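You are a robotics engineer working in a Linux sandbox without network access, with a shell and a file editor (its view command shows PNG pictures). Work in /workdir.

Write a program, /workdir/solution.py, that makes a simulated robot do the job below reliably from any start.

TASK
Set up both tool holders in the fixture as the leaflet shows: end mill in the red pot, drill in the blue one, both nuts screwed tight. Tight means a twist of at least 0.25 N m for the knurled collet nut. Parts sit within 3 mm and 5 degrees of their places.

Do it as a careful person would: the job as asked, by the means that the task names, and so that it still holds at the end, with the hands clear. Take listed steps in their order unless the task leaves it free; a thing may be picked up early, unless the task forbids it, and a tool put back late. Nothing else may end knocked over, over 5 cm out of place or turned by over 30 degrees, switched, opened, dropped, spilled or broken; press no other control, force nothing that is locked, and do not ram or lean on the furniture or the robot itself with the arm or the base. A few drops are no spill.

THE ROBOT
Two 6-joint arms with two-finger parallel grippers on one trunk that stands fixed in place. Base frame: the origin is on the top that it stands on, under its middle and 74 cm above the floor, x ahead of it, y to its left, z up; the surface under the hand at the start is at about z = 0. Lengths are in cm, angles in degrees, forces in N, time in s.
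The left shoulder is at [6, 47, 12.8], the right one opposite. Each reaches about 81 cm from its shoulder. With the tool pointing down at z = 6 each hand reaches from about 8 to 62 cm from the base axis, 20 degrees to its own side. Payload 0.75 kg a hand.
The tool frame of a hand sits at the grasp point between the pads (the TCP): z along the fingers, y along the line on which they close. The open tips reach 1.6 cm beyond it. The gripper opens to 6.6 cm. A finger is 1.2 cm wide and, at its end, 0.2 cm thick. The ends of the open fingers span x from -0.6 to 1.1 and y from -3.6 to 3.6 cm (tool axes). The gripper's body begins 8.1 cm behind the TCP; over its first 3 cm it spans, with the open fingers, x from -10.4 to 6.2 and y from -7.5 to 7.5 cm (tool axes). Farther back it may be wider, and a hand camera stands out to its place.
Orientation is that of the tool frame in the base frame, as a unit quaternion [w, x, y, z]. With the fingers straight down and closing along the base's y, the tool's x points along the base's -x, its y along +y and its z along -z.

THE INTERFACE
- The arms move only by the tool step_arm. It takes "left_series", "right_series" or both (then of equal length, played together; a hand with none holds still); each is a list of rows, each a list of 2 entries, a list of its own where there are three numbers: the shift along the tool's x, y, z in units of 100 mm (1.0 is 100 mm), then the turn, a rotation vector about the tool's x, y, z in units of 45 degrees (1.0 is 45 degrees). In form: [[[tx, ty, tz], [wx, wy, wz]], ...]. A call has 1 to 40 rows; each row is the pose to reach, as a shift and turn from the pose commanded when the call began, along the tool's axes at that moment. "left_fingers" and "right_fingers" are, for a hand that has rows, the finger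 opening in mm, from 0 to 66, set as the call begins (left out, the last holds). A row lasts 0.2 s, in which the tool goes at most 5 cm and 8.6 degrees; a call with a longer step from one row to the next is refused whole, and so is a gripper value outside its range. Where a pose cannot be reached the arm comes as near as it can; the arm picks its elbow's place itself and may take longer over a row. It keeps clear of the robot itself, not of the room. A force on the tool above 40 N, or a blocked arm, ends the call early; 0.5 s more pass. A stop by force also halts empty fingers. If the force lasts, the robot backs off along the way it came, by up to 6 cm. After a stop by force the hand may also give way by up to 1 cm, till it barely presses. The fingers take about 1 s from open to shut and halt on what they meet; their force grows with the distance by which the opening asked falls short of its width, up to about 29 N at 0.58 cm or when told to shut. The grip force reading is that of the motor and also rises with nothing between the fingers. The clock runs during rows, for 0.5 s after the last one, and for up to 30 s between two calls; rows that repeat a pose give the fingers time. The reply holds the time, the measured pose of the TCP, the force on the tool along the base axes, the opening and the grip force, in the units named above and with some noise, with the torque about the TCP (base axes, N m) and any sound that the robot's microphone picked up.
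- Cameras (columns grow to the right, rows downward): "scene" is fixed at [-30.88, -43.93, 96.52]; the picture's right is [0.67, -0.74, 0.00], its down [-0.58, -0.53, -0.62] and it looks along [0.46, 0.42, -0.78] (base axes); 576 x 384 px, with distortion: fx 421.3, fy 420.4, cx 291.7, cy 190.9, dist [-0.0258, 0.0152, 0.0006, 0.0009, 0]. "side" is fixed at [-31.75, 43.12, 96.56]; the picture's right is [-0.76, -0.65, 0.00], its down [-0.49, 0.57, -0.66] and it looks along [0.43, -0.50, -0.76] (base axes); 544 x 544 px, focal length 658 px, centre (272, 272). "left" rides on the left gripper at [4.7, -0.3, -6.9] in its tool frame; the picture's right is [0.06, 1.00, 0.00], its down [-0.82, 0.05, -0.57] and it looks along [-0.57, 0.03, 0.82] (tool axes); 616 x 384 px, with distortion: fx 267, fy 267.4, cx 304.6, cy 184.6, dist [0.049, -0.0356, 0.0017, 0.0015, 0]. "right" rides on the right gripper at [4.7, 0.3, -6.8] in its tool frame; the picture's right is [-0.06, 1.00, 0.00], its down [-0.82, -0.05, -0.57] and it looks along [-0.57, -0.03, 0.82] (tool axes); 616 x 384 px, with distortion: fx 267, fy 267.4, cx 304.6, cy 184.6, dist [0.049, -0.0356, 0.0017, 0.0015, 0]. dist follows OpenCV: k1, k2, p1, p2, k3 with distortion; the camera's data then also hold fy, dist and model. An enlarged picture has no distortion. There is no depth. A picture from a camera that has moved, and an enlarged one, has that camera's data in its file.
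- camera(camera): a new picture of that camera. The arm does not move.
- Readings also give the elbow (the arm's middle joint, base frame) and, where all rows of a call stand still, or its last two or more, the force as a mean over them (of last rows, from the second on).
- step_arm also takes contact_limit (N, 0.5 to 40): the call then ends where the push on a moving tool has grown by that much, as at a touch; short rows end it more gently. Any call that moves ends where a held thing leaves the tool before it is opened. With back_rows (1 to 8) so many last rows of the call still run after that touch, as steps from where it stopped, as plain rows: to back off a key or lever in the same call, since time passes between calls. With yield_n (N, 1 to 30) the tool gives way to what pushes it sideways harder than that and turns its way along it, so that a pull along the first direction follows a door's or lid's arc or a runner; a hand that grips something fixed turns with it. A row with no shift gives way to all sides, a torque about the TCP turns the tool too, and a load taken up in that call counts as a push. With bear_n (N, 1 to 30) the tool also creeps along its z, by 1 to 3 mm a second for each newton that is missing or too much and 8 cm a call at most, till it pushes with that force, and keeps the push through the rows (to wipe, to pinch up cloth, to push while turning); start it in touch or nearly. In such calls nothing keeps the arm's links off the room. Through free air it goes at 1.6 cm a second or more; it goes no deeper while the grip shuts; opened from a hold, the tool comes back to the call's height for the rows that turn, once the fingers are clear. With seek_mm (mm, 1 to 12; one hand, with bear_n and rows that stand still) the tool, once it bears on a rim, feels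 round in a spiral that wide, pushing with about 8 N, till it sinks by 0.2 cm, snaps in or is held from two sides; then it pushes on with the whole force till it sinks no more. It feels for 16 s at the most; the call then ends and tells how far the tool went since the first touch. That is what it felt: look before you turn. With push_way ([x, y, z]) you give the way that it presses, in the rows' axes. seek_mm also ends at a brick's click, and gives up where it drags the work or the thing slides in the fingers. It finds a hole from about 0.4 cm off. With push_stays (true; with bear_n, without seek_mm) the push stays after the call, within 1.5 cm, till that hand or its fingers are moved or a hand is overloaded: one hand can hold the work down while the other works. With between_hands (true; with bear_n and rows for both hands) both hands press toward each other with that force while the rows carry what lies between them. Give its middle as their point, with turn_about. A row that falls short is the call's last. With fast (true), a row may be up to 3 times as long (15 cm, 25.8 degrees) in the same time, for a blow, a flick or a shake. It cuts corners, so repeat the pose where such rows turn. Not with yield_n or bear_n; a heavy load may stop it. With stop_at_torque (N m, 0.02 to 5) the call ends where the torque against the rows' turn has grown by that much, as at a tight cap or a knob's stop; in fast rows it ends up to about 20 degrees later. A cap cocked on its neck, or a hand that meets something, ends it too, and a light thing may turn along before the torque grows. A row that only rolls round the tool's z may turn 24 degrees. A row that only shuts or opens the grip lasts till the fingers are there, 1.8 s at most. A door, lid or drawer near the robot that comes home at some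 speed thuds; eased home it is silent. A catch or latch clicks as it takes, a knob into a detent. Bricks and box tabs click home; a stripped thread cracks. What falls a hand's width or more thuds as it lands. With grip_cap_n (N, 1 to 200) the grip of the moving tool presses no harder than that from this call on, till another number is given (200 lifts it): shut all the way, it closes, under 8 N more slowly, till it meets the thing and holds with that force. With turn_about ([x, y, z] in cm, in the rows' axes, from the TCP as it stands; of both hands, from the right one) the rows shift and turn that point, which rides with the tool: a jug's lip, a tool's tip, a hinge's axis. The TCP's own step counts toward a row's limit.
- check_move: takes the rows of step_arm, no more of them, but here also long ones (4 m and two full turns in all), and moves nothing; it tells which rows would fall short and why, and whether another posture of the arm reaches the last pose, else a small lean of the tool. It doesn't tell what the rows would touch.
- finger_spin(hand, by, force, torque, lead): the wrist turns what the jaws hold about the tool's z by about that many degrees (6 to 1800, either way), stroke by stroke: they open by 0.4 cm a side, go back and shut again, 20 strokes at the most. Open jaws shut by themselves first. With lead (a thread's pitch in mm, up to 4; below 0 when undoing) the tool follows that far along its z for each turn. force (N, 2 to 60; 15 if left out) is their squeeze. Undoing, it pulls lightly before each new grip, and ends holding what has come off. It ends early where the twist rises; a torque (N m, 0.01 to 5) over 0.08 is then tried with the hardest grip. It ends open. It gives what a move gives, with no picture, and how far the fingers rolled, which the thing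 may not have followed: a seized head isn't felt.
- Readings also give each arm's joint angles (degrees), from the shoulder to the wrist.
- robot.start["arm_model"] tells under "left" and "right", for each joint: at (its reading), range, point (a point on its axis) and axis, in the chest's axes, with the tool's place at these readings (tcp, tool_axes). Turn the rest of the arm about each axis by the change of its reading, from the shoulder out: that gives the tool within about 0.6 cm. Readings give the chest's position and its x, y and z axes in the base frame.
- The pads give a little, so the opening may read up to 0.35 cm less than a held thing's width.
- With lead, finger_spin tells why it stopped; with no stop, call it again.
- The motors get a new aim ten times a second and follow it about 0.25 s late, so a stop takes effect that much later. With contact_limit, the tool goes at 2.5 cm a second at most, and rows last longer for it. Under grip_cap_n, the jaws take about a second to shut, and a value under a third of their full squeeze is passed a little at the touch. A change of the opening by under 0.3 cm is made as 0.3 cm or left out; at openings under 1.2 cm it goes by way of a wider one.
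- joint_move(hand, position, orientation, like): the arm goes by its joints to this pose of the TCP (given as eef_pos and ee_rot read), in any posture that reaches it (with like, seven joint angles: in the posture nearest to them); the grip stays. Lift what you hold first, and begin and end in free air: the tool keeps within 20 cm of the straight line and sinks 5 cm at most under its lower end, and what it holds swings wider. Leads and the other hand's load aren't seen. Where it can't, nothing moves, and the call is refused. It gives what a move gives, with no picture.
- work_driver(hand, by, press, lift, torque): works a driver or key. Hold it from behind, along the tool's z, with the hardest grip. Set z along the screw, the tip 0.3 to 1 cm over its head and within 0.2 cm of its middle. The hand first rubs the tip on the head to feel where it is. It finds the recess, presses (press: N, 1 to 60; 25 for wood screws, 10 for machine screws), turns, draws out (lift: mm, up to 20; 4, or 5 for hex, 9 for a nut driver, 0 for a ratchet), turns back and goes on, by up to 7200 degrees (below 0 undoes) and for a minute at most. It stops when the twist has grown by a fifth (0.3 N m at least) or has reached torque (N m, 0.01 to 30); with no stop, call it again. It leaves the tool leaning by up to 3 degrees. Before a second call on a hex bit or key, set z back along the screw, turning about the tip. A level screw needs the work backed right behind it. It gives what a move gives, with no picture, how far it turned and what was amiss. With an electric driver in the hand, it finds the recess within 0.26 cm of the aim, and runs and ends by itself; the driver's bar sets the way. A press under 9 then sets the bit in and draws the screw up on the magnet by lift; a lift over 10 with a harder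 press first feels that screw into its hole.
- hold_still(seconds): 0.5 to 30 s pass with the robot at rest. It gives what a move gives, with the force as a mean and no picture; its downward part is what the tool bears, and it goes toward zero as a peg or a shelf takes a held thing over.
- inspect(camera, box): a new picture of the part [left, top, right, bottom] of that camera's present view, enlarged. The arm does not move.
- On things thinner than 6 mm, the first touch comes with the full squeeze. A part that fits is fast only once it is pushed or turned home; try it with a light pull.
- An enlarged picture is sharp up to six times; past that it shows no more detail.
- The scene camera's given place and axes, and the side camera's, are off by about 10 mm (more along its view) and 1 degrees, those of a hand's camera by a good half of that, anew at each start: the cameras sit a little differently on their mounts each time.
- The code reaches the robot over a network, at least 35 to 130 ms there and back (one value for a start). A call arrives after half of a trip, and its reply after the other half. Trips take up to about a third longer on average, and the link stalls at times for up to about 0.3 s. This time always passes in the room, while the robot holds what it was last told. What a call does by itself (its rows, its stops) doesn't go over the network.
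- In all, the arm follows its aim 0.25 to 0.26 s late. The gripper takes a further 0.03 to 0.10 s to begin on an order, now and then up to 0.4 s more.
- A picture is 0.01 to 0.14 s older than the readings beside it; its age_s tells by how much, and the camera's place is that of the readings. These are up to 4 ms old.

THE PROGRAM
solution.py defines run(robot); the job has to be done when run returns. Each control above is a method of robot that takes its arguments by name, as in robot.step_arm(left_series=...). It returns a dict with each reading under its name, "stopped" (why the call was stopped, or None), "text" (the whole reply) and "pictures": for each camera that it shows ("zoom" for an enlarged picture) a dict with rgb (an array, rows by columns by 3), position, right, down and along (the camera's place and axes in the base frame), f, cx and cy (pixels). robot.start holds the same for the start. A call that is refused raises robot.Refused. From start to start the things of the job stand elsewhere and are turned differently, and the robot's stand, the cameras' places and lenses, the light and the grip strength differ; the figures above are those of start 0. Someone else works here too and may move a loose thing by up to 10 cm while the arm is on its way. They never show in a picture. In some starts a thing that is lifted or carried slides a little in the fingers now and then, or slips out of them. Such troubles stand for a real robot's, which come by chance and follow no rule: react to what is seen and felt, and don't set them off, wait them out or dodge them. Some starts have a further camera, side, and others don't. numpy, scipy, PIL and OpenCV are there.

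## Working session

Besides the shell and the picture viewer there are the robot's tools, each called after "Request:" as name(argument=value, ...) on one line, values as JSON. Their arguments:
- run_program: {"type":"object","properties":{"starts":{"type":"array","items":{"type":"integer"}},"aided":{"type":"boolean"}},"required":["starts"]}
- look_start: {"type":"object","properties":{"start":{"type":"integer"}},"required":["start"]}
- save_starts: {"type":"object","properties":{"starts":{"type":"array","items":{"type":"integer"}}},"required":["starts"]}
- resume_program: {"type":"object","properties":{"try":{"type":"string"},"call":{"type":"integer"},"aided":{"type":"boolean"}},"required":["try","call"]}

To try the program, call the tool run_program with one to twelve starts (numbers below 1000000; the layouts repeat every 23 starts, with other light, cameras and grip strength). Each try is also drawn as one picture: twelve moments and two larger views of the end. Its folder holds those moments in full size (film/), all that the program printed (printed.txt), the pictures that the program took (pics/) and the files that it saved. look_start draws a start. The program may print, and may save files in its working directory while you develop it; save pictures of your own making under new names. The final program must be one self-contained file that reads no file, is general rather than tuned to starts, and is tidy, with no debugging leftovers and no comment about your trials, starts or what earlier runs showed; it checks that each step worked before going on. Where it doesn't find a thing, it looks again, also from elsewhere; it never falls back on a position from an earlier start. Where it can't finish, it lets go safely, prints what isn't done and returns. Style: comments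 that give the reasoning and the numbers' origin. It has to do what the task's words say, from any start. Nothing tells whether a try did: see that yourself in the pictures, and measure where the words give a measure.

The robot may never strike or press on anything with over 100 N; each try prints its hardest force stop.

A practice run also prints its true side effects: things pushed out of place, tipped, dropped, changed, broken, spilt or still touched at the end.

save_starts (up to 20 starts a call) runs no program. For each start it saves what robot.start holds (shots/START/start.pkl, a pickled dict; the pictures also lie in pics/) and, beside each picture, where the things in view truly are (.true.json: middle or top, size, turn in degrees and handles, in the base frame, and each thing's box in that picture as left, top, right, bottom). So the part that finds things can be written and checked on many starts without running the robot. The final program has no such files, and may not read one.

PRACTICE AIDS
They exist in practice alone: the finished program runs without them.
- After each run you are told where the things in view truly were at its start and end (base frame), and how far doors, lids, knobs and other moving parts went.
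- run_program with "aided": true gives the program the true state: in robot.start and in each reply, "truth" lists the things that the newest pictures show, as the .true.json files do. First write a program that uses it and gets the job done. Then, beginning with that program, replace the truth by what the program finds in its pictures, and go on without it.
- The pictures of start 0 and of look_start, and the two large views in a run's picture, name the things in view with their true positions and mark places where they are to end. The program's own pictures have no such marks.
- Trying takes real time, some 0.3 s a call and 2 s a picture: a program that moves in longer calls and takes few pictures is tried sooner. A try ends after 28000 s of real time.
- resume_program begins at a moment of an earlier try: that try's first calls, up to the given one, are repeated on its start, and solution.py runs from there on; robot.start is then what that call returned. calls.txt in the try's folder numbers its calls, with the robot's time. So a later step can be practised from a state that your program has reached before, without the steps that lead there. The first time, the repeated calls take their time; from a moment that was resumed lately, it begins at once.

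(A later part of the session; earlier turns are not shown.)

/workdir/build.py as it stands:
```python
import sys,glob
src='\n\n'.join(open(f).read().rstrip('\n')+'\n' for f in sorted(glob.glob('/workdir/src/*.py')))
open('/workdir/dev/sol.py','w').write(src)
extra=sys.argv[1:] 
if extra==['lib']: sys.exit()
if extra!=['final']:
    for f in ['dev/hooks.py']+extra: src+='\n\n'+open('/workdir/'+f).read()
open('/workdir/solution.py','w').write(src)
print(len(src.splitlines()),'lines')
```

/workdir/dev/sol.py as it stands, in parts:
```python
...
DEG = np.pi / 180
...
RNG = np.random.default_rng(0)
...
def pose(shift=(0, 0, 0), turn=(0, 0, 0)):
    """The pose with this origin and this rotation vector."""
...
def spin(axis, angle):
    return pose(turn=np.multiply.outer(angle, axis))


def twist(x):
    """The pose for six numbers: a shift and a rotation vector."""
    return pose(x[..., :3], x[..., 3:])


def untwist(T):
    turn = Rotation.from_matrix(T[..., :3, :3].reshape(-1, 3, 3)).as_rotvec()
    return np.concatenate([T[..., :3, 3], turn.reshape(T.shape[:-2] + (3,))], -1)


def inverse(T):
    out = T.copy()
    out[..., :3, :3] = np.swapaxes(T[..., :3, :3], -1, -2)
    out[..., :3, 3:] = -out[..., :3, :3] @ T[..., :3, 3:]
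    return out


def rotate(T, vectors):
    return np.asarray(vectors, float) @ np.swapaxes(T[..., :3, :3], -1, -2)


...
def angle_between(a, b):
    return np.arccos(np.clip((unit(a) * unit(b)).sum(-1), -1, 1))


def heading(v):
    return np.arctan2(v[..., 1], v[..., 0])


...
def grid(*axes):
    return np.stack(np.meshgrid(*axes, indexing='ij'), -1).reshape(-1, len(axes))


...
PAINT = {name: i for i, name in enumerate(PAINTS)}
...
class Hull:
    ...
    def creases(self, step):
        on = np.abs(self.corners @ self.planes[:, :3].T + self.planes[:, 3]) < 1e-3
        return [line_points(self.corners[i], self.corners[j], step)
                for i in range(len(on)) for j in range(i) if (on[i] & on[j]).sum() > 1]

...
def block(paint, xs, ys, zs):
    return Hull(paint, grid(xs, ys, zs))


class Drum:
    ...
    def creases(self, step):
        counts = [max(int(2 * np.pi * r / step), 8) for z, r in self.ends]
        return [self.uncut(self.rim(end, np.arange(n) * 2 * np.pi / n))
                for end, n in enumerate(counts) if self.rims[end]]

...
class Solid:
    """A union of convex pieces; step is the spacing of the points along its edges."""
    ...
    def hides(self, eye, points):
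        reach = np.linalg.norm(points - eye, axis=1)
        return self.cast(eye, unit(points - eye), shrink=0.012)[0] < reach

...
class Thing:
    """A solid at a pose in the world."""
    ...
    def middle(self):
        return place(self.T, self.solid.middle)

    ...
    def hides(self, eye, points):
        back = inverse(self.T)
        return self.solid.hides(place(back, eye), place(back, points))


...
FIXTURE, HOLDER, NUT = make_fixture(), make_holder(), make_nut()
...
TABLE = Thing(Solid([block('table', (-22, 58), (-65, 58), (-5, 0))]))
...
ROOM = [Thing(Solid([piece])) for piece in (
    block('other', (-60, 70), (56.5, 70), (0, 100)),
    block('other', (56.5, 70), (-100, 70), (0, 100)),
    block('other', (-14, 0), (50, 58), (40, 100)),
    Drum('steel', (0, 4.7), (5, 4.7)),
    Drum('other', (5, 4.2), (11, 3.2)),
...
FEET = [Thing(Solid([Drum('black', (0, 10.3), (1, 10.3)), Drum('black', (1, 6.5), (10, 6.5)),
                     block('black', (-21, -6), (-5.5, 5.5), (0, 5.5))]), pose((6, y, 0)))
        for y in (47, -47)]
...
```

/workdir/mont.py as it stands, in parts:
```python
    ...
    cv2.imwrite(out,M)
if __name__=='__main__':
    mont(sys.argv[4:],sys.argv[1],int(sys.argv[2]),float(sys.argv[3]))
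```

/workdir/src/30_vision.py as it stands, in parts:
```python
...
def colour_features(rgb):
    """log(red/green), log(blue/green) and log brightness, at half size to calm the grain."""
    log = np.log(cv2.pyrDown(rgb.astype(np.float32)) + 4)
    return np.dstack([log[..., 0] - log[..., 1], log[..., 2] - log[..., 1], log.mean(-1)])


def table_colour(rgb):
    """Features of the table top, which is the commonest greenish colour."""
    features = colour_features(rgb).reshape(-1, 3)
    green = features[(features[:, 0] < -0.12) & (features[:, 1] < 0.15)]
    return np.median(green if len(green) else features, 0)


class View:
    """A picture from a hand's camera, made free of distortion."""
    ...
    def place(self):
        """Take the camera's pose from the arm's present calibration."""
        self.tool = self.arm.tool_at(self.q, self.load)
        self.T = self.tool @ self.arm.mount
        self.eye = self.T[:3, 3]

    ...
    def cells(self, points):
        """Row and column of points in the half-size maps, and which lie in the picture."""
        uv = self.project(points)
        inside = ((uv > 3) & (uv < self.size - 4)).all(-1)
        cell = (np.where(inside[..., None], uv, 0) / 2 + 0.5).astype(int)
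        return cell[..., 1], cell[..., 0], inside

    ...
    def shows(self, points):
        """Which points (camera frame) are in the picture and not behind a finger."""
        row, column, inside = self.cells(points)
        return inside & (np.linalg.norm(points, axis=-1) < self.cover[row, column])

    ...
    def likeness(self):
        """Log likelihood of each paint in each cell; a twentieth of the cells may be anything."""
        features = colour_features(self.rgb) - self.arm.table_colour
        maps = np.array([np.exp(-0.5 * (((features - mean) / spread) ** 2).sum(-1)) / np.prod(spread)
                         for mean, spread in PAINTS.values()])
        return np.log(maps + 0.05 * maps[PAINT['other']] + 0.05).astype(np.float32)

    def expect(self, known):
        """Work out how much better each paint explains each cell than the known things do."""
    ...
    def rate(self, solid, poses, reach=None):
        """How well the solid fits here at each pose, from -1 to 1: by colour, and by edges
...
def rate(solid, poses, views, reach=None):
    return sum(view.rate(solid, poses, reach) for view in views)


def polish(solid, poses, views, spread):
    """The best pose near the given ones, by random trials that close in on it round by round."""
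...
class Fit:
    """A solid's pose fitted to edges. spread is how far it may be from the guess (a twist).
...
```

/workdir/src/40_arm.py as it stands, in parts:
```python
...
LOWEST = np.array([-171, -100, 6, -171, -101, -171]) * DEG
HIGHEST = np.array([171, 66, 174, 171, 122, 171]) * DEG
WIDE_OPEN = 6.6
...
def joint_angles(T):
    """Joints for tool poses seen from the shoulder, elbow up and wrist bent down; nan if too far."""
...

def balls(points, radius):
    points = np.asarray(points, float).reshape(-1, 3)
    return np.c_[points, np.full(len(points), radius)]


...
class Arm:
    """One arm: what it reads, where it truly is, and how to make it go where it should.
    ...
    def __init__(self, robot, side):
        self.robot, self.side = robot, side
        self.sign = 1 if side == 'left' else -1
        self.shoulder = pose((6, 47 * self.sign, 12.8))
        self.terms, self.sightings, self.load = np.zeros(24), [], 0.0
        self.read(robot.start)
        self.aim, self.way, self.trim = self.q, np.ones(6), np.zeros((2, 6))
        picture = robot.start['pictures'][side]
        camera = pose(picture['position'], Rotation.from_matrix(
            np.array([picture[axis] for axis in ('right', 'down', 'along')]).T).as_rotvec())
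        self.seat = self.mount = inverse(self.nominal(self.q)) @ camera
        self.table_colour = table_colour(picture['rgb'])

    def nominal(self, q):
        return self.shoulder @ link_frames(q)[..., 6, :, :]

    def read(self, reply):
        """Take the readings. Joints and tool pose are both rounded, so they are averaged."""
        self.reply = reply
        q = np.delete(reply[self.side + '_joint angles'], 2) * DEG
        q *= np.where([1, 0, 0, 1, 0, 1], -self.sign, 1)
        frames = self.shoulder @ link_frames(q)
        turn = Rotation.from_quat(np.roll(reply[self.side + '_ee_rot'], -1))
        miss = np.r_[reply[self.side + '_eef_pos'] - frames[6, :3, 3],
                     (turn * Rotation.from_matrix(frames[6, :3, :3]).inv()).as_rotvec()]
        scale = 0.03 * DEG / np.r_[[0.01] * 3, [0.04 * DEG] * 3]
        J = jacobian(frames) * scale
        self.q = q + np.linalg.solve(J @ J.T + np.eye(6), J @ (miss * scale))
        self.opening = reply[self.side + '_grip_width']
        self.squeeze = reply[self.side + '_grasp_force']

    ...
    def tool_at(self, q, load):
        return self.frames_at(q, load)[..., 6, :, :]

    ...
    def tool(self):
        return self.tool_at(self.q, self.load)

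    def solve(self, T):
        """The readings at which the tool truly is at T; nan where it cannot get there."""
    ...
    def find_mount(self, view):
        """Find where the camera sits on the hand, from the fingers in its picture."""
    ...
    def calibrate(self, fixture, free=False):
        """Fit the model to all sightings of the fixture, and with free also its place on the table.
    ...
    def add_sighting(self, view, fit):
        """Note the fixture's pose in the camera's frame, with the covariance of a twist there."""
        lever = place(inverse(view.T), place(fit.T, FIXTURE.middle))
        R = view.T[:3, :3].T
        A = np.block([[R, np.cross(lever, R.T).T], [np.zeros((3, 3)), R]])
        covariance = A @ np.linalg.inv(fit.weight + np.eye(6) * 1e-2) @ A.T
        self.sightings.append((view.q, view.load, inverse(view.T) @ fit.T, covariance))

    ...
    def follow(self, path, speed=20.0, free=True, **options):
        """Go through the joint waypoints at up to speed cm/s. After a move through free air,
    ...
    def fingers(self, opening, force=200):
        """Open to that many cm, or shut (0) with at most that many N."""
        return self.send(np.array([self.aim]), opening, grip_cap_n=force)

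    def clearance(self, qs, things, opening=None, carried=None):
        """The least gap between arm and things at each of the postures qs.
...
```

```bash
cd /workdir && df -h . | tail -1 && du -sh runs/006_start17 && python3 - <<'E'
import re
s=open('src/30_vision.py').read()
s=s.replace('''def table_colour(rgb):
    """Features of the table top, which is the commonest greenish colour."""
    features = colour_features(rgb).reshape(-1, 3)
    green = features[(features[:, 0] < -0.12) & (features[:, 1] < 0.15)]
    return np.median(green if len(green) else features, 0)
''','''def table_colour(features, otherwise):
    """Features of the green table top, if a twentieth of the picture shows it."""
    green = (features[..., 0] < -0.14) & (features[..., 1] < 0.1) & (features[..., 2] > 3.6)
    return np.median(features[green], 0) if green.mean() > 0.05 else otherwise
''')
s=s.replace('''        features = colour_features(self.rgb) - self.arm.table_colour
''','''        features = colour_features(self.rgb)
        features -= table_colour(features, self.arm.table_colour)
''')
s+='''

def resting(solid, heights, tilts=(0,), yaws=1):
    """Poses with the solid's middle over the origin at these heights, leaning by these degrees."""
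    height, tilt, yaw = grid(heights, tilts, np.arange(yaws) * 2 * np.pi / yaws).T
    return pose(np.outer(height, Z)) @ spin(Z, yaw) @ spin(Y, tilt * DEG) @ pose(-solid.middle)


def search(solid, rests, spots, views, spread, count=3):
    """(score, pose) of the best few places for a solid, trying each rest at each spot (x, y).

    Spots where the pictures show nothing new in the solid's colours are passed over."""
    paints = np.unique(solid.paints[solid.paints != PAINT['other']])
    heights = place(rests, solid.middle)[:, 2].round(1)
    novelty = [cv2.blur(view.evidence[paints].max(0), (3, 3)) for view in views]
    poses = []
    for height in np.unique(heights):
        points, hope = np.c_[spots, np.full(len(spots), height)], 0
        for view, novel in zip(views, novelty):
            local = place(inverse(view.T), points)
            row, column, seen = view.cells(local)
            seen &= np.linalg.norm(local, axis=1) < view.depth[row, column] + solid.radius / 3
            hope = hope + novel[row, column] * seen
        best = np.argsort(-hope)[:min((hope > 0).sum(), 12000 // len(rests))]
        poses.append((pose(points[best] * (1, 1, 0))[:, None] @ rests[heights == height]).reshape(-1, 4, 4))
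    poses = np.concatenate(poses)
    if not len(poses):
        return []
    scores, middles, found = rate(solid, poses, views), place(poses, solid.middle), []
    while len(found) < count and len(poses):
        near = np.linalg.norm(middles - middles[scores.argmax()], axis=1) < 0.4 * solid.radius
        T, score = polish(solid, poses[near][np.argsort(-scores[near])[:8]], views, spread)
        found.append((score, T))
        poses, scores, middles = poses[~near], scores[~near], middles[~near]
    return sorted(found, key=lambda item: -item[0])
'''
open('src/30_vision.py','w').write(s)
s=open('src/40_arm.py').read()
s=s.replace("""        self.table_colour = table_colour(picture['rgb'])
""","""        self.table_colour = table_colour(colour_features(picture['rgb']), np.array([-0.27, -0.09, 4.4]))
        self.first_view = View(picture, self)
""")
open('src/40_arm.py','w').write(s)
E
cat > src/50_bench.py <<'E'
# ---------------------------------------------------------------------------------------------
# The bench: what is known of it, looking at it, and getting about over it.
# ---------------------------------------------------------------------------------------------

class Stuck(Exception):
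    """A step could not be done this time."""


# How far a guess may be off (shift, turn): for what stands flat on the table, and for the rest.
FLAT = np.array([1, 1, 0.02, 0.002, 0.002, 0.12])
LOOSE = np.array([0.6, 0.6, 0.5, 0.15, 0.15, 0.15])
# Until they are found, the leaflet may be anywhere at the back and a holder may stand anywhere.
UNSEEN_LEAFLET = Thing(Solid([block('other', (29, 58), (-41, 27), (0, 27.5))]))
UNSEEN_PARTS = Thing(Solid([block('other', (-12, 36), (-40, 40), (0, 15))]))


def area(xs, ys, step):
    return grid(np.arange(*xs, step), np.arange(*ys, step))


def tool_attitude(arm, point, tilt=0.0, lean=0.0, roll=0.0):
    """The tool pointing down over a point, tilted outward, leant sideways and rolled."""
    bearing = heading(point - arm.shoulder[:3, 3])
    return spin(Z, bearing) @ spin(Y, np.pi - tilt) @ spin(X, lean) @ spin(Z, roll)


def effort(a, b):
    """Roughly the seconds that a move from the joints a to b takes."""
    return (np.abs(b - a) * (3.0, 3.0, 2.5, 1.6, 1.6, 1.6)).max(-1)


class Bench:
    def __init__(self, robot):
        self.left, self.right = Arm(robot, 'left'), Arm(robot, 'right')
        self.things = {}
        self.unseen = [UNSEEN_LEAFLET, UNSEEN_PARTS]

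    def known(self, *but):
        return [thing for name, thing in self.things.items() if name not in but] + FEET + ROOM

    def obstacles(self, *but):
        return self.known(*but) + self.unseen

    # -- getting about ------------------------------------------------------------------------

    def route(self, arm, goal, carried=None, margin=2.0):
        """The quickest of many paths to the joints goal that keeps the margin, or None.

        The margin allows for the sag and lag of a moving arm; close to an end that is itself
        nearer to something, the path need only not come nearer still."""
        things, ends = self.obstacles(), np.array([arm.q, goal])
        gaps, tools = arm.clearance(ends, things, carried=carried), arm.tool_at(ends, arm.load)
        rises = np.array([0, 3, 6, 10, 15, 20])
        over = [arm.solve(pose(np.outer(rises, Z)) @ tool) for tool in tools]
        detours = (ends[0] + RNG.uniform(0.2, 0.8, (60, 1)) * (goal - ends[0])
                   + RNG.normal((0, -5, -12, 0, 0, 0), (15, 12, 15, 10, 25, 20), (60, 6)) * DEG)
        paths = [np.array([ends[0], a, b, goal]) for a, b in product(*over)]
        paths += [np.array([ends[0], over[0][i], via, over[1][j], goal])
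                  for via in np.clip(detours, LOWEST, HIGHEST) for i, j in RNG.integers(4, size=(2, 2))]
        paths = [path for path in paths if np.isfinite(path).all() and path[:, 4].min() > 10 * DEG]
        for path in sorted(paths, key=lambda path: effort(path[:-1], path[1:]).sum()):
            qs = np.vstack([np.linspace(a, b, 2 + int(effort(a, b) / 0.12))[1:]
                            for a, b in zip(path, path[1:])])
            away = np.linalg.norm(arm.tool_at(qs, arm.load)[:, None, :3, 3] - tools[:, :3, 3], axis=2)
            need = np.minimum(margin, (gaps - 0.3 + 0.1 * away).min(1))
            if all((arm.clearance(qs[k::3], things, carried=carried) >= need[k::3]).all()
                   for k in range(min(3, len(qs)))):
                return path[1:]
        return None

    def travel(self, arm, goal, carried=None, speed=20.0):
        path = self.route(arm, goal, carried)
        if path is None:
            path = self.route(arm, goal, carried, margin=1.0)
        if path is None:
            raise Stuck(f'no clear way for the {arm.side} arm')
        if not arm.follow(path, speed):
            raise Stuck(f'the {arm.side} arm was stopped: {arm.reply["stopped"]}')

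    def park(self, arm):
        """High at the arm's own side, where it is in nobody's way."""
        point = np.array([39, 43 * arm.sign, 33])
        self.travel(arm, arm.solve(pose(point) @ tool_attitude(arm, point, -10 * DEG)))

    # -- looking ------------------------------------------------------------------------------

    def sees(self, view, camera, points, but=()):
        """Which points a hand's camera at this pose would show, its fingers as in the view."""
        seen = view.shows(place(inverse(camera), points))
        for thing in self.known(*but):
            seen[seen] = ~thing.hides(camera[:3, 3], points[seen])
        return seen

    def look_at(self, arm, points, distance, earlier=(), but=(), steepest=0.0):
        """Take a picture from where most of the points show, and from another side than in the
        earlier views. steepest is the least angle of the line of sight from the vertical."""
        need = np.ones(len(points))
        before = []
        for view in earlier:
            seen = self.sees(view, view.T, points, but)
            need = need * np.where(seen, 0.45, 1)
            before.append((seen, points - view.eye))
        count = 500
        aims = points[RNG.choice(len(points), count, p=need / need.sum())]
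        aims = (aims + np.average(points, 0, need)) / 2
        cameras = tool_attitude(arm, aims, *RNG.uniform(-1, 1, (3, count)) * [[50], [35], [140]] * DEG) @ arm.mount
        # The upper middle of the picture, 15 degrees off the camera's axis, is clear of the fingers.
        sight = rotate(cameras, [(0, -0.26, 0.97)])[:, 0]
        cameras[:, :3, 3] = aims - sight * distance * RNG.uniform(0.9, 1.2, (count, 1))
        qs = arm.solve(cameras @ inverse(arm.mount))
        slant = angle_between(sight, -Z)
        good = np.flatnonzero(np.isfinite(qs[:, 0]) & (slant >= steepest) & (slant < 60 * DEG))
        if len(good):
            good = good[arm.clearance(qs[good], self.obstacles(), WIDE_OPEN) > 2.0]
        merit = []
        for k in good[:80]:
            worth = need * self.sees(arm.first_view, cameras[k], points, but)
            rays = points - cameras[k, :3, 3]
            worth *= np.minimum(1, 1.3 * distance / np.linalg.norm(rays, axis=1)) ** 2
            for seen, old in before:
                worth *= np.where(seen, np.minimum(1, 0.2 + angle_between(rays, old) / (30 * DEG)), 1)
            merit.append(worth.sum() / (6 + effort(arm.q, qs[k])))
        for k in good[np.argsort(merit)[::-1][:4]] if merit else ():
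            path = self.route(arm, qs[k])
            if path is not None:
                if not arm.follow(path, opening=WIDE_OPEN):
                    raise Stuck(f'the {arm.side} arm was stopped: {arm.reply["stopped"]}')
                return self.look(arm)
        raise Stuck(f'no place for the {arm.side} hand to look from')

    def look(self, arm):
        """Take a picture; where it shows the fixture, that sharpens the arm's calibration."""
        view = arm.look()
        view.anchored = False
        fixture = self.things.get('fixture')
        others = self.known('fixture')
        if len(arm.sightings) < 3:
            # So far the hand may point 10 degrees off, which is 7 cm at the table.
            view.expect([TABLE] + FEET + ROOM)
            spots = area((2, 32), (-25, 16), 1.5)
            found = search(FIXTURE, resting(FIXTURE, FIXTURE.middle[2:], yaws=24), spots, [view],
                           np.array([1.2, 1.2, 1.5, 0.1, 0.1, 0.1]), 2)
            fits = [Fit(FIXTURE, T, [view], others, LOOSE * 2, (8, 6, 4, 3, 2, 2)) for _, T in found]
        else:
            fits = [Fit(FIXTURE, fixture.T, [view], others, LOOSE / 3)]
        fit = max(fits, key=lambda fit: fit.support * fit.count, default=None)
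        if fit is not None and fit.support > 0.55 and fit.count > 80:
            if fixture is None:
                flat = pose(fit.T[:3, 3] * (1, 1, 0), heading(fit.T[:3, 0]) * Z)
                fixture = self.things['fixture'] = Thing(FIXTURE, flat)
            arm.add_sighting(view, fit)
            arm.calibrate(fixture, free=len(self.things) == 1 and arm is self.right)
            view.place()
            view.anchored = True
        return view
E
cat > dev/hooks.py <<'E'
# ===== dev hooks (not in the final program) =====
import pickle as _pk, time as _tm, traceback as _tb
np.set_printoptions(precision=2, suppress=True, linewidth=200)
_LOG = open('log.txt', 'w')
_STATE = dict(t=0.0, n=0, views=[], calls=[], truth={}, bench=None, npic=0)
def log(*a):
    print(f"[{_STATE['n']:3d} {_STATE['t']:6.1f} c{_tm.process_time():5.0f}]", *a, file=_LOG, flush=True)
class _Spy:
    def __init__(s, r):
        s.r = r; s.start = r.start; s.Refused = r.Refused; s.note(r.start)
    def note(s, r):
        _STATE['t'] = r.get('time', _STATE['t'])
        if r.get('truth'): _STATE['last_truth'] = r['truth']
    def __getattr__(s, name):
        def call(**kw):
            r = getattr(s.r, name)(**kw); _STATE['n'] += 1; s.note(r)
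            _STATE['calls'].append((name, kw, {k: v for k, v in r.items() if k != 'pictures'}))
            extra = [l for l in r['text'].split('\n') if any(w in l for w in ('leant', 'sound', 'heard', 'thud', 'click', 'crack'))]
            if r.get('stopped') or extra: log('!!', name, r.get('stopped'), extra)
            return r
        return call
_vinit = View.__init__
def _view_init(s, picture, arm):
    _vinit(s, picture, arm); s.anchored = False
    s.rec = dict(n=_STATE['n'], side=arm.side, q=arm.q, opening=arm.opening, load=arm.load, meta={k: v for k, v in picture.items() if k != 'rgb'},
                 png=cv2.imencode('.jpg', picture['rgb'], [1, 98, cv2.IMWRITE_JPEG_SAMPLING_FACTOR, cv2.IMWRITE_JPEG_SAMPLING_FACTOR_444])[1], truth=arm.reply.get('truth'))
    _STATE['views'].append(s.rec)
View.__init__ = _view_init
_vplace = View.place
def _snap(b):
    return {k: t.T.copy() for k, t in b.things.items()}
_look = Bench.look
def _bench_look(s, arm, *a, **k):
    v = _look(s, arm, *a, **k)
    v.rec.update(terms=arm.terms.copy(), seat=arm.seat, mount=arm.mount, things=_snap(s), anchored=v.anchored, table=arm.table_colour)
    log('look', len(_STATE['views']) - 1, arm.side, 'tcp', v.tool[:3, 3], 'q', (arm.q / DEG).round(), 'anch', v.anchored, _STATE.get('fit'))
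    return v
Bench.look = _bench_look
_finit = Fit.__init__
def _fit_init(s, solid, guess, *a, **k):
    _finit(s, solid, guess, *a, **k)
    _STATE['fit'] = (round(s.support, 2), s.count, round(float(np.linalg.norm(place(s.T, solid.middle) - place(guess, solid.middle))), 2))
Fit.__init__ = _fit_init
_binit = Bench.__init__
def _bench_init(s, robot):
    _STATE['bench'] = s; _binit(s, robot)
Bench.__init__ = _bench_init
def _save():
    b = _STATE['bench']
    _pk.dump(dict(views=_STATE['views'], calls=_STATE['calls'], things=_snap(b), arms={a.side: dict(terms=a.terms, seat=a.seat, mount=a.mount, table=a.table_colour, sightings=a.sightings, trim=a.trim) for a in (b.left, b.right)}), open('rec.pkl', 'wb'))
def wrap_run(f):
    def run(robot):
        try: f(_Spy(robot))
        except Exception:
            log(_tb.format_exc()); print(_tb.format_exc()[-700:])
        finally: _save()
    return run
if 'run' in globals(): run = wrap_run(run)
E
cat > dev/x_survey.py <<'E'
@wrap_run
def run(robot):
    b=Bench(robot)
    for arm in (b.right,b.left):
        log(arm.find_mount(arm.first_view))
        b.park(arm)
    for arm,ys in ((b.right,(-40,-12)),(b.left,(3,42))):
        views=[]
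        for k in range(4):
            f=b.things.get('fixture')
            pts=np.c_[area((6,26),(-16,6),4),np.full(30,4)] if f is None else place(f.T,FIXTURE.creases[::12,:3])
            views.append(b.look_at(arm,pts,36 if k==0 else 30,views,but=['fixture'],steepest=15*DEG))
        log('terms',arm.terms[:12]/DEG,arm.terms[12:15],arm.terms[15:18]/DEG,arm.terms[18:],b.things['fixture'].T[:2,3],heading(b.things['fixture'].T[:3,0])/DEG)
        pts=area((-9 if arm is b.left else 0,36),ys,3); pts=np.c_[pts,np.full(len(pts),2)]
        for k in range(5):
            for v in views: v.place()
            views.append(b.look_at(arm,pts,32,views))
        b.park(arm)
E
python3 build.py dev/x_survey.py && cat > dev/fake.py <<'E'
# kinematic stand-in for the robot: checks that the planning code runs; pictures are the start's
import pickle,numpy as np,sys,os
class Fake:
    class Refused(Exception): pass
    def __init__(s,S,start):
        s.S=S; s.start=pickle.load(open(f'/workdir/shots/{start}/start.pkl','rb')); s.r=dict(s.start)
        s.a={h:S.Arm(s,h) for h in('left','right')}; s.T={h:a.nominal(a.q) for h,a in s.a.items()}
    def step_arm(s,**kw):
        S=s.S
        for h,a in s.a.items():
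            if h+'_series' in kw:
                P=s.T[h]@S.twist(np.array(kw[h+'_series']).reshape(-1,6)*np.repeat([10,np.pi/4],3)); A=np.concatenate([s.T[h][None],P]); d=S.untwist(S.inverse(A[:-1])@A[1:])
                assert np.linalg.norm(d[:,:3],axis=1).max()<5 and np.linalg.norm(d[:,3:],axis=1).max()<8.6*S.DEG
                s.T[h]=P[-1]; q=S.joint_angles(S.inverse(a.shoulder)@P[-1])/S.DEG*np.where([1,0,0,1,0,1],-a.sign,1)
                s.r[h+'_joint angles']=np.insert(q,2,0).round(1); s.r[h+'_eef_pos']=P[-1][:3,3]; s.r[h+'_ee_rot']=np.roll(S.Rotation.from_matrix(P[-1][:3,:3]).as_quat(),1); s.r['time']+=.2*len(P)+.5
        return dict(s.r)
    def camera(s,camera): return dict(s.r)
if __name__=='__main__':
    sys.path.insert(0,'/workdir'); os.makedirs('/tmp/f',exist_ok=True); os.chdir('/tmp/f'); import solution as S
    S.run(Fake(S,int(sys.argv[1]))); print(open('log.txt').read()[-3000:])
E
python3 dev/fake.py 0
```

```text
/dev/vda        252G  1.6G   80G   2% /
11M	runs/006_start17
1197 lines
Traceback (most recent call last):
  File "/workdir/solution.py", line 1172, in run
    try: f(_Spy(robot))
         ~^^^^^^^^^^^^^
  File "/workdir/solution.py", line 1192, in run
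    log('terms',arm.terms[:12]/DEG,arm.terms[12:15],arm.terms[15:18]/DEG,arm.terms[18:],b.things['fixture'].T[:2,3],heading(b.things['fixture'].T[:3,0])/DEG)
                                                                                        ~~~~~~~~^^^^^^^^^^^
KeyError: 'fixture'

[  0    0.0 c    1] True
[  1    1.9 c    1] True
[  4    7.5 c    2] look 4 right tcp [ 24.14 -16.54  32.38] q [ 47.   6.  68.  24. 114. -47.] anch False (np.float64(0.11), 437, 0.37)
[  6    9.8 c    3] look 5 right tcp [ 12.11 -20.24  23.05] q [ 83. -27. 118.  -9.  73. -11.] anch False (np.float64(0.09), 243, 1.65)
[  8   12.1 c    3] look 6 right tcp [  4.19 -14.59  19.68] q [101. -15. 114. -14.  68.  48.] anch False (np.float64(0.12), 256, 1.63)
[ 10   15.6 c    4] look 7 right tcp [ 6.35 -7.7  23.93] q [ 93.  -0.  89.  -6.  82. 120.] anch False (np.float64(0.17), 421, 1.98)
[ 10   15.6 c    4] Traceback (most recent call last):
  File "/workdir/solution.py", line 1172, in run
    try: f(_Spy(robot))
         ~^^^^^^^^^^^^^
  File "/workdir/solution.py", line 1192, in run
    log('terms',arm.terms[:12]/DEG,arm.terms[12:15],arm.terms[15:18]/DEG,arm.terms[18:],b.things['fixture'].T[:2,3],heading(b.things['fixture'].T[:3,0])/DEG)
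                                                                                        ~~~~~~~~^^^^^^^^^^^
KeyError: 'fixture'
```

Request:
run_program(starts=[0,7,11], aided=true)

```text
start 0: the program ran to its end; ended at 8 s after 4 calls; force stops 0; side effects: none; picture: runs/008_start0/film.png
truly, at the start (base frame, cm): tightening fixture middle [18.3, -9.0, 5.0], turned 0.0 degrees; tool holder middle [20.2, 17.2, 2.3], turned -130.0 degrees; red collet middle [9.7, -24.7, 2.5], turned -82.0 degrees; end mill middle [22.6, -23.0, 4.9], turned -82.0 degrees; tool holder middle [20.3, 23.9, 1.9], turned -6.0 degrees; blue collet middle [10.6, -31.6, 2.5], turned -82.0 degrees; twist drill middle [23.5, -29.9, 4.9], turned -82.0 degrees; knurled collet nut middle [16.2, -23.8, 3.3], turned -82.0 degrees; knurled collet nut middle [17.2, -30.7, 3.3], turned -82.0 degrees; collet board middle [16.3, -27.3, 1.2], turned -82.0 degrees
truly, at the end (base frame, cm): tightening fixture middle [18.3, -9.0, 5.0], turned 0.0 degrees; tool holder middle [20.2, 17.2, 2.3], turned -130.0 degrees; red collet middle [9.7, -24.7, 2.5], turned -82.0 degrees; end mill middle [22.6, -23.0, 4.9], turned -82.0 degrees; tool holder middle [20.3, 23.9, 1.9], turned -6.0 degrees; blue collet middle [10.6, -31.6, 2.5], turned -82.0 degrees; twist drill middle [23.5, -29.9, 4.9], turned -82.0 degrees; knurled collet nut middle [16.2, -23.8, 3.3], turned -82.0 degrees; knurled collet nut middle [17.2, -30.7, 3.3], turned -82.0 degrees; tool set leaflet middle [44.6, -7.1, 13.3], turned -89.0 degrees; collet board middle [16.3, -27.3, 1.2], turned -82.0 degrees; taper stand middle [15.1, 11.1, 4.3], turned -92.0 degrees
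n run
    views.append(b.look_at(arm,pts,36 if k==0 else 30,views,but=['fixture'],steepest=15*DEG))
                 ~~~~~~~~~^^^^^^^^^^^^^^^^^^^^^^^^^^^^^^^^^^^^^^^^^^^^^^^^^^^^^^^^^^^^^^^^^^
  File "solution.py", line 1090, in look_at
    return self.look(arm)
           ~~~~~~~~~^^^^^
  File "solution.py", line 1153, in _bench_look
    v = _look(s, arm, *a, **k)
  File "solution.py", line 1095, in look
    view = arm.look()
  File "solution.py", line 824, in look
    self.read(reply)
    ~~~~~~~~~^^^^^^^
  File "solution.py", line 783, in read
    q = np.delete(reply[self.side + '_joint angles'], 2) * DEG
                  ~~~~~^^^^^^^^^^^^^^^^^^^^^^^^^^^^^
KeyError: 'right_joint angles'

start 7: the program ran to its end; ended at 8 s after 4 calls; force stops 0; side effects: none; picture: runs/008_start7/film.png
truly, at the start (base frame, cm): tightening fixture middle [13.0, -4.0, 5.0], turned -90.0 degrees; tool holder middle [-3.6, 24.7, 2.1], turned -121.0 degrees; red collet middle [9.3, -20.3, 2.5], turned -89.0 degrees; end mill middle [22.3, -20.0, 4.9], turned -89.0 degrees; tool holder middle [25.3, 12.3, 6.5], turned -65.0 degrees; blue collet middle [12.2, -33.0, 1.7], turned -157.0 degrees; twist drill middle [22.5, -27.0, 4.9], turned -89.0 degrees; knurled collet nut middle [15.9, -20.1, 3.3], turned -89.0 degrees; knurled collet nut middle [16.1, -27.1, 3.3], turned -89.0 degrees; collet board middle [15.6, -23.6, 1.2], turned -89.0 degrees
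truly, at the end (base frame, cm): tightening fixture middle [13.0, -4.0, 5.0], turned -90.0 degrees; tool holder middle [-3.6, 24.7, 2.1], turned -121.0 degrees; red collet middle [9.3, -20.3, 2.5], turned -89.0 degrees; end mill middle [22.3, -20.0, 4.9], turned -89.0 degrees; tool holder middle [25.3, 12.3, 6.5], turned -65.0 degrees; blue collet middle [12.2, -33.0, 1.7], turned -157.0 degrees; twist drill middle [22.5, -27.0, 4.9], turned -89.0 degrees; knurled collet nut middle [15.9, -20.1, 3.3], turned -89.0 degrees; knurled collet nut middle [16.1, -27.1, 3.3], turned -89.0 degrees; collet board middle [15.6, -23.6, 1.2], turned -89.0 degrees; tool set leaflet middle [41.3, -0.6, 13.3], turned -92.0 degrees
n run
    views.append(b.look_at(arm,pts,36 if k==0 else 30,views,but=['fixture'],steepest=15*DEG))
                 ~~~~~~~~~^^^^^^^^^^^^^^^^^^^^^^^^^^^^^^^^^^^^^^^^^^^^^^^^^^^^^^^^^^^^^^^^^^
  File "solution.py", line 1090, in look_at
    return self.look(arm)
           ~~~~~~~~~^^^^^
  File "solution.py", line 1153, in _bench_look
    v = _look(s, arm, *a, **k)
  File "solution.py", line 1095, in look
    view = arm.look()
  File "solution.py", line 824, in look
    self.read(reply)
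    ~~~~~~~~~^^^^^^^
  File "solution.py", line 783, in read
    q = np.delete(reply[self.side + '_joint angles'], 2) * DEG
                  ~~~~~^^^^^^^^^^^^^^^^^^^^^^^^^^^^^
KeyError: 'right_joint angles'

start 11: the program ran to its end; ended at 8 s after 4 calls; force stops 0; side effects: none; picture: runs/008_start11/film.png
truly, at the start (base frame, cm): tightening fixture middle [18.4, -4.1, 5.0], turned -177.0 degrees; tool holder middle [7.9, 4.5, 2.1], turned -23.0 degrees; red collet middle [12.4, -16.8, 1.7], turned 105.0 degrees; end mill middle [25.2, -22.3, 4.9], turned -94.0 degrees; tool holder middle [20.2, 16.7, 8.0], turned -78.0 degrees; blue collet middle [4.9, -25.6, 1.1], turned 169.0 degrees; twist drill middle [24.7, -29.3, 4.9], turned -94.0 degrees; knurled collet nut middle [18.8, -21.9, 3.3], turned -94.0 degrees; knurled collet nut middle [18.3, -28.8, 3.3], turned -94.0 degrees; collet board middle [18.2, -25.3, 1.2], turned -94.0 degrees; tool set leaflet middle [44.9, -11.8, 13.3], turned -93.0 degrees; taper stand middle [16.1, 15.8, 4.3], turned -78.0 degrees
truly, at the end (base frame, cm): tightening fixture middle [18.4, -4.1, 5.0], turned -177.0 degrees; tool holder middle [7.9, 4.5, 2.1], turned -23.0 degrees; red collet middle [12.4, -16.8, 1.7], turned 105.0 degrees; end mill middle [25.2, -22.3, 4.9], turned -94.0 degrees; tool holder middle [20.2, 16.7, 8.0], turned -78.0 degrees; blue collet middle [4.9, -25.6, 1.1], turned 169.0 degrees; twist drill middle [24.7, -29.3, 4.9], turned -94.0 degrees; knurled collet nut middle [18.8, -21.9, 3.3], turned -94.0 degrees; knurled collet nut middle [18.3, -28.8, 3.3], turned -94.0 degrees; tool set leaflet middle [44.9, -11.8, 13.3], turned -93.0 degrees; collet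 board middle [18.2, -25.3, 1.2], turned -94.0 degrees
n run
    views.append(b.look_at(arm,pts,36 if k==0 else 30,views,but=['fixture'],steepest=15*DEG))
                 ~~~~~~~~~^^^^^^^^^^^^^^^^^^^^^^^^^^^^^^^^^^^^^^^^^^^^^^^^^^^^^^^^^^^^^^^^^^
  File "solution.py", line 1090, in look_at
    return self.look(arm)
           ~~~~~~~~~^^^^^
  File "solution.py", line 1153, in _bench_look
    v = _look(s, arm, *a, **k)
  File "solution.py", line 1095, in look
    view = arm.look()
  File "solution.py", line 824, in look
    self.read(reply)
    ~~~~~~~~~^^^^^^^
  File "solution.py", line 783, in read
    q = np.delete(reply[self.side + '_joint angles'], 2) * DEG
                  ~~~~~^^^^^^^^^^^^^^^^^^^^^^^^^^^^^
KeyError: 'right_joint angles'
```

```bash
cd /workdir && cat runs/008_start*/log.txt | cut -c1-260
```

```text
[  0    0.0 c    0] True
[  1    2.3 c    1] True
[  4    8.3 c    1] Traceback (most recent call last):
  File "solution.py", line 1172, in run
    try: f(_Spy(robot))
         ~^^^^^^^^^^^^^
  File "solution.py", line 1191, in run
    views.append(b.look_at(arm,pts,36 if k==0 else 30,views,but=['fixture'],steepest=15*DEG))
                 ~~~~~~~~~^^^^^^^^^^^^^^^^^^^^^^^^^^^^^^^^^^^^^^^^^^^^^^^^^^^^^^^^^^^^^^^^^^
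  File "solution.py", line 1090, in look_at
    return self.look(arm)
           ~~~~~~~~~^^^^^
  File "solution.py", line 1153, in _bench_look
    v = _look(s, arm, *a, **k)
  File "solution.py", line 1095, in look
    view = arm.look()
  File "solution.py", line 824, in look
    self.read(reply)
    ~~~~~~~~~^^^^^^^
  File "solution.py", line 783, in read
    q = np.delete(reply[self.side + '_joint angles'], 2) * DEG
                  ~~~~~^^^^^^^^^^^^^^^^^^^^^^^^^^^^^
KeyError: 'right_joint angles'

[  0    0.0 c    0] True
[  1    2.1 c    1] True
[  4    8.3 c    1] Traceback (most recent call last):
  File "solution.py", line 1172, in run
    try: f(_Spy(robot))
         ~^^^^^^^^^^^^^
  File "solution.py", line 1191, in run
    views.append(b.look_at(arm,pts,36 if k==0 else 30,views,but=['fixture'],steepest=15*DEG))
                 ~~~~~~~~~^^^^^^^^^^^^^^^^^^^^^^^^^^^^^^^^^^^^^^^^^^^^^^^^^^^^^^^^^^^^^^^^^^
  File "solution.py", line 1090, in look_at
    return self.look(arm)
           ~~~~~~~~~^^^^^
  File "solution.py", line 1153, in _bench_look
    v = _look(s, arm, *a, **k)
  File "solution.py", line 1095, in look
    view = arm.look()
  File "solution.py", line 824, in look
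    self.read(reply)
    ~~~~~~~~~^^^^^^^
  File "solution.py", line 783, in read
    q = np.delete(reply[self.side + '_joint angles'], 2) * DEG
                  ~~~~~^^^^^^^^^^^^^^^^^^^^^^^^^^^^^
KeyError: 'right_joint angles'

[  0    0.0 c    0] True
[  1    1.8 c    1] True
[  4    7.4 c    1] Traceback (most recent call last):
  File "solution.py", line 1172, in run
    try: f(_Spy(robot))
         ~^^^^^^^^^^^^^
  File "solution.py", line 1191, in run
    views.append(b.look_at(arm,pts,36 if k==0 else 30,views,but=['fixture'],steepest=15*DEG))
                 ~~~~~~~~~^^^^^^^^^^^^^^^^^^^^^^^^^^^^^^^^^^^^^^^^^^^^^^^^^^^^^^^^^^^^^^^^^^
  File "solution.py", line 1090, in look_at
    return self.look(arm)
           ~~~~~~~~~^^^^^
  File "solution.py", line 1153, in _bench_look
    v = _look(s, arm, *a, **k)
  File "solution.py", line 1095, in look
    view = arm.look()
  File "solution.py", line 824, in look
    self.read(reply)
    ~~~~~~~~~^^^^^^^
  File "solution.py", line 783, in read
    q = np.delete(reply[self.side + '_joint angles'], 2) * DEG
                  ~~~~~^^^^^^^^^^^^^^^^^^^^^^^^^^^^^
KeyError: 'right_joint angles'
```

```bash
cd /workdir && python3 - <<'E'
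s=open('src/40_arm.py').read()
s=s.replace('''        camera = pose(picture['position'], Rotation.from_matrix(
            np.array([picture[axis] for axis in ('right', 'down', 'along')]).T).as_rotvec())
        self.seat = self.mount = inverse(self.nominal(self.q)) @ camera
''','''        self.told_mount = inverse(self.nominal(self.q)) @ told_camera(picture)
        self.seat = self.mount = self.told_mount
''')
s=s.replace('''        self.read(reply)
        return View(reply['pictures'][self.side if box is None else 'zoom'], self)
''','''        picture = reply['pictures'][self.side if box is None else 'zoom']
        # The joints creep a little at rest; the picture's own data say where they are now.
        self.q = joint_angles(inverse(self.shoulder) @ told_camera(picture) @ inverse(self.told_mount))
        return View(picture, self)
''')
s=s.replace('''def balls(points''','''def told_camera(picture):
    axes = np.array([picture[axis] for axis in ('right', 'down', 'along')]).T
    return pose(picture['position'], Rotation.from_matrix(axes).as_rotvec())


def balls(points''')
open('src/40_arm.py','w').write(s)
s=open('dev/hooks.py').read()
s=s.replace("if r.get('truth'): _STATE['last_truth'] = r['truth']","_STATE['last_truth'] = r.get('truth')").replace("truth=arm.reply.get('truth')","truth=_STATE.get('last_truth')").replace("print(_tb.format_exc()[-700:])","print(_tb.format_exc()[-200:])")
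open('dev/hooks.py','w').write(s)
s=open('dev/fake.py').read()
s=s.replace("    def camera(s,camera): return dict(s.r)","""    def camera(s,camera):
        C=s.T[camera]@s.a[camera].told_mount; p=dict(s.start['pictures'][camera]); p.update(position=C[:3,3],right=C[:3,0],down=C[:3,1],along=C[:3,2]); return dict(text='',pictures={camera:p})""")
open('dev/fake.py','w').write(s)
E
python3 build.py dev/x_survey.py && python3 dev/fake.py 0 | head -12
```

```text
1203 lines
],b.things['fixture'].T[:2,3],heading(b.things['fixture'].T[:3,0])/DEG)
                                                                                        ~~~~~~~~^^^^^^^^^^^
KeyError: 'fixture'

[  0    0.0 c    1] True
[  1    1.9 c    1] True
[  4    7.5 c    2] look 4 right tcp [ 24.14 -16.54  32.38] q [ 47.   6.  68.  24. 114. -47.] anch False (np.float64(0.25), 332, 2.84)
[  6    9.8 c    2] look 5 right tcp [ 12.1  -20.23  23.05] q [ 83. -27. 118.  -9.  73. -11.] anch False (np.float64(0.08), 243, 1.44)
[  8   12.1 c    3] look 6 right tcp [  4.19 -14.59  19.68] q [101. -15. 114. -14.  68.  48.] anch False (np.float64(0.11), 214, 0.3)
[ 10   15.6 c    4] look 7 right tcp [ 6.35 -7.7  23.93] q [ 93.  -0.  89.  -6.  82. 120.] anch False (np.float64(0.2), 453, 0.66)
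[ 10   15.6 c    4] Traceback (most recent call last):
  File "/workdir/solution.py", line 1178, in run
```

Request:
run_program(starts=[0,7], aided=true)

```text
start 0: the program ran to its end; ended at 14 s after 6 calls; force stops 0; side effects: none; picture: runs/009_start0/film.png
truly, at the start (base frame, cm): tightening fixture middle [18.3, -9.0, 5.0], turned 0.0 degrees; tool holder middle [20.2, 17.2, 2.3], turned -130.0 degrees; red collet middle [9.7, -24.7, 2.5], turned -82.0 degrees; end mill middle [22.6, -23.0, 4.9], turned -82.0 degrees; tool holder middle [20.3, 23.9, 1.9], turned -6.0 degrees; blue collet middle [10.6, -31.6, 2.5], turned -82.0 degrees; twist drill middle [23.5, -29.9, 4.9], turned -82.0 degrees; knurled collet nut middle [16.2, -23.8, 3.3], turned -82.0 degrees; knurled collet nut middle [17.2, -30.7, 3.3], turned -82.0 degrees; collet board middle [16.3, -27.3, 1.2], turned -82.0 degrees
truly, at the end (base frame, cm): tightening fixture middle [18.3, -9.0, 5.0], turned 0.0 degrees; tool holder middle [20.2, 17.2, 2.3], turned -130.0 degrees; red collet middle [9.7, -24.7, 2.5], turned -82.0 degrees; end mill middle [22.6, -23.0, 4.9], turned -82.0 degrees; tool holder middle [20.3, 23.9, 1.9], turned -6.0 degrees; blue collet middle [10.6, -31.6, 2.5], turned -82.0 degrees; twist drill middle [23.5, -29.9, 4.9], turned -82.0 degrees; knurled collet nut middle [16.2, -23.8, 3.3], turned -82.0 degrees; knurled collet nut middle [17.2, -30.7, 3.3], turned -82.0 degrees; taper stand middle [15.1, 11.1, 4.3], turned -92.0 degrees; tool set leaflet middle [44.6, -7.1, 13.3], turned -89.0 degrees; collet board middle [16.3, -27.3, 1.2], turned -82.0 degrees
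ver, -0.098 * mass * Z) * axes).sum(-1) * (np.arange(6) <= link)
                                         ~~~~~~~~~~~~~~^~~
ValueError: operands could not be broadcast together with shapes (2,) (3,)

start 7: the program ran to its end; ended at 11 s after 6 calls; force stops 0; side effects: none; picture: runs/009_start7/film.png
truly, at the start (base frame, cm): tightening fixture middle [13.0, -4.0, 5.0], turned -90.0 degrees; tool holder middle [-3.6, 24.7, 2.1], turned -121.0 degrees; red collet middle [9.3, -20.3, 2.5], turned -89.0 degrees; end mill middle [22.3, -20.0, 4.9], turned -89.0 degrees; tool holder middle [25.3, 12.3, 6.5], turned -65.0 degrees; blue collet middle [12.2, -33.0, 1.7], turned -157.0 degrees; twist drill middle [22.5, -27.0, 4.9], turned -89.0 degrees; knurled collet nut middle [15.9, -20.1, 3.3], turned -89.0 degrees; knurled collet nut middle [16.1, -27.1, 3.3], turned -89.0 degrees; collet board middle [15.6, -23.6, 1.2], turned -89.0 degrees
truly, at the end (base frame, cm): tightening fixture middle [13.0, -4.0, 5.0], turned -90.0 degrees; tool holder middle [-3.6, 24.7, 2.1], turned -121.0 degrees; red collet middle [9.3, -20.3, 2.5], turned -89.0 degrees; end mill middle [22.3, -20.0, 4.9], turned -89.0 degrees; tool holder middle [25.3, 12.3, 6.5], turned -65.0 degrees; blue collet middle [12.2, -33.0, 1.7], turned -157.0 degrees; twist drill middle [22.5, -27.0, 4.9], turned -89.0 degrees; knurled collet nut middle [15.9, -20.1, 3.3], turned -89.0 degrees; knurled collet nut middle [16.1, -27.1, 3.3], turned -89.0 degrees; collet board middle [15.6, -23.6, 1.2], turned -89.0 degrees; tool set leaflet middle [41.3, -0.6, 13.3], turned -92.0 degrees; taper stand middle [16.3, 14.3, 4.3], turned -95.0 degrees
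ver, -0.098 * mass * Z) * axes).sum(-1) * (np.arange(6) <= link)
                                         ~~~~~~~~~~~~~~^~~
ValueError: operands could not be broadcast together with shapes (2,) (3,)
```

```bash
cd /workdir && cat runs/009_start*/log.txt | sed 's/np.float64//' | cut -c1-260
```

```text
[  0    0.0 c    0] True
[  1    2.3 c    1] True
[  4    8.3 c    1] look 2 right tcp [ 25.15 -16.5   31.31] q [ 47.   6.  68.  23. 114. -46.] anch True ((0.31), 448, 0.99)
[  6   14.4 c    2] Traceback (most recent call last):
  File "solution.py", line 1178, in run
    try: f(_Spy(robot))
         ~^^^^^^^^^^^^^
  File "solution.py", line 1197, in run
    views.append(b.look_at(arm,pts,36 if k==0 else 30,views,but=['fixture'],steepest=15*DEG))
                 ~~~~~~~~~^^^^^^^^^^^^^^^^^^^^^^^^^^^^^^^^^^^^^^^^^^^^^^^^^^^^^^^^^^^^^^^^^^
  File "solution.py", line 1096, in look_at
    return self.look(arm)
           ~~~~~~~~~^^^^^
  File "solution.py", line 1159, in _bench_look
    v = _look(s, arm, *a, **k)
  File "solution.py", line 1120, in look
    arm.calibrate(fixture, free=len(self.things) == 1 and arm is self.right)
    ~~~~~~~~~~~~~^^^^^^^^^^^^^^^^^^^^^^^^^^^^^^^^^^^^^^^^^^^^^^^^^^^^^^^^^^^
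  File "solution.py", line 871, in calibrate
    cameras = self.frames_at(q, load, terms)[..., 6, :, :] @ self.seat @ twist(terms[..., 18:])
              ~~~~~~~~~~~~~~^^^^^^^^^^^^^^^^
  File "solution.py", line 803, in frames_at
    true = q + terms[..., :6] + terms[..., 6:12] * gravity_torques(q, load)
                                                   ~~~~~~~~~~~~~~~^^^^^^^^^
  File "solution.py", line 723, in gravity_torques
    torques = torques + (np.cross(lever, -0.098 * mass * Z) * axes).sum(-1) * (np.arange(6) <= link)
                                         ~~~~~~~~~~~~~~^~~
ValueError: operands could not be broadcast together with shapes (2,) (3,) 

[  0    0.0 c    0] True
[  1    1.7 c    1] True
[  4    7.5 c    1] look 2 right tcp [ 26.5  -18.68  32.34] q [ 44.   6.  65.  23. 118. -48.] anch True ((0.47), 413, 0.57)
[  6   10.5 c    2] Traceback (most recent call last):
  File "solution.py", line 1178, in run
    try: f(_Spy(robot))
         ~^^^^^^^^^^^^^
  File "solution.py", line 1197, in run
    views.append(b.look_at(arm,pts,36 if k==0 else 30,views,but=['fixture'],steepest=15*DEG))
                 ~~~~~~~~~^^^^^^^^^^^^^^^^^^^^^^^^^^^^^^^^^^^^^^^^^^^^^^^^^^^^^^^^^^^^^^^^^^
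  File "solution.py", line 1096, in look_at
    return self.look(arm)
           ~~~~~~~~~^^^^^
  File "solution.py", line 1159, in _bench_look
    v = _look(s, arm, *a, **k)
  File "solution.py", line 1120, in look
    arm.calibrate(fixture, free=len(self.things) == 1 and arm is self.right)
    ~~~~~~~~~~~~~^^^^^^^^^^^^^^^^^^^^^^^^^^^^^^^^^^^^^^^^^^^^^^^^^^^^^^^^^^^
  File "solution.py", line 871, in calibrate
    cameras = self.frames_at(q, load, terms)[..., 6, :, :] @ self.seat @ twist(terms[..., 18:])
              ~~~~~~~~~~~~~~^^^^^^^^^^^^^^^^
  File "solution.py", line 803, in frames_at
    true = q + terms[..., :6] + terms[..., 6:12] * gravity_torques(q, load)
                                                   ~~~~~~~~~~~~~~~^^^^^^^^^
  File "solution.py", line 723, in gravity_torques
    torques = torques + (np.cross(lever, -0.098 * mass * Z) * axes).sum(-1) * (np.arange(6) <= link)
                                         ~~~~~~~~~~~~~~^~~
ValueError: operands could not be broadcast together with shapes (2,) (3,) 
```

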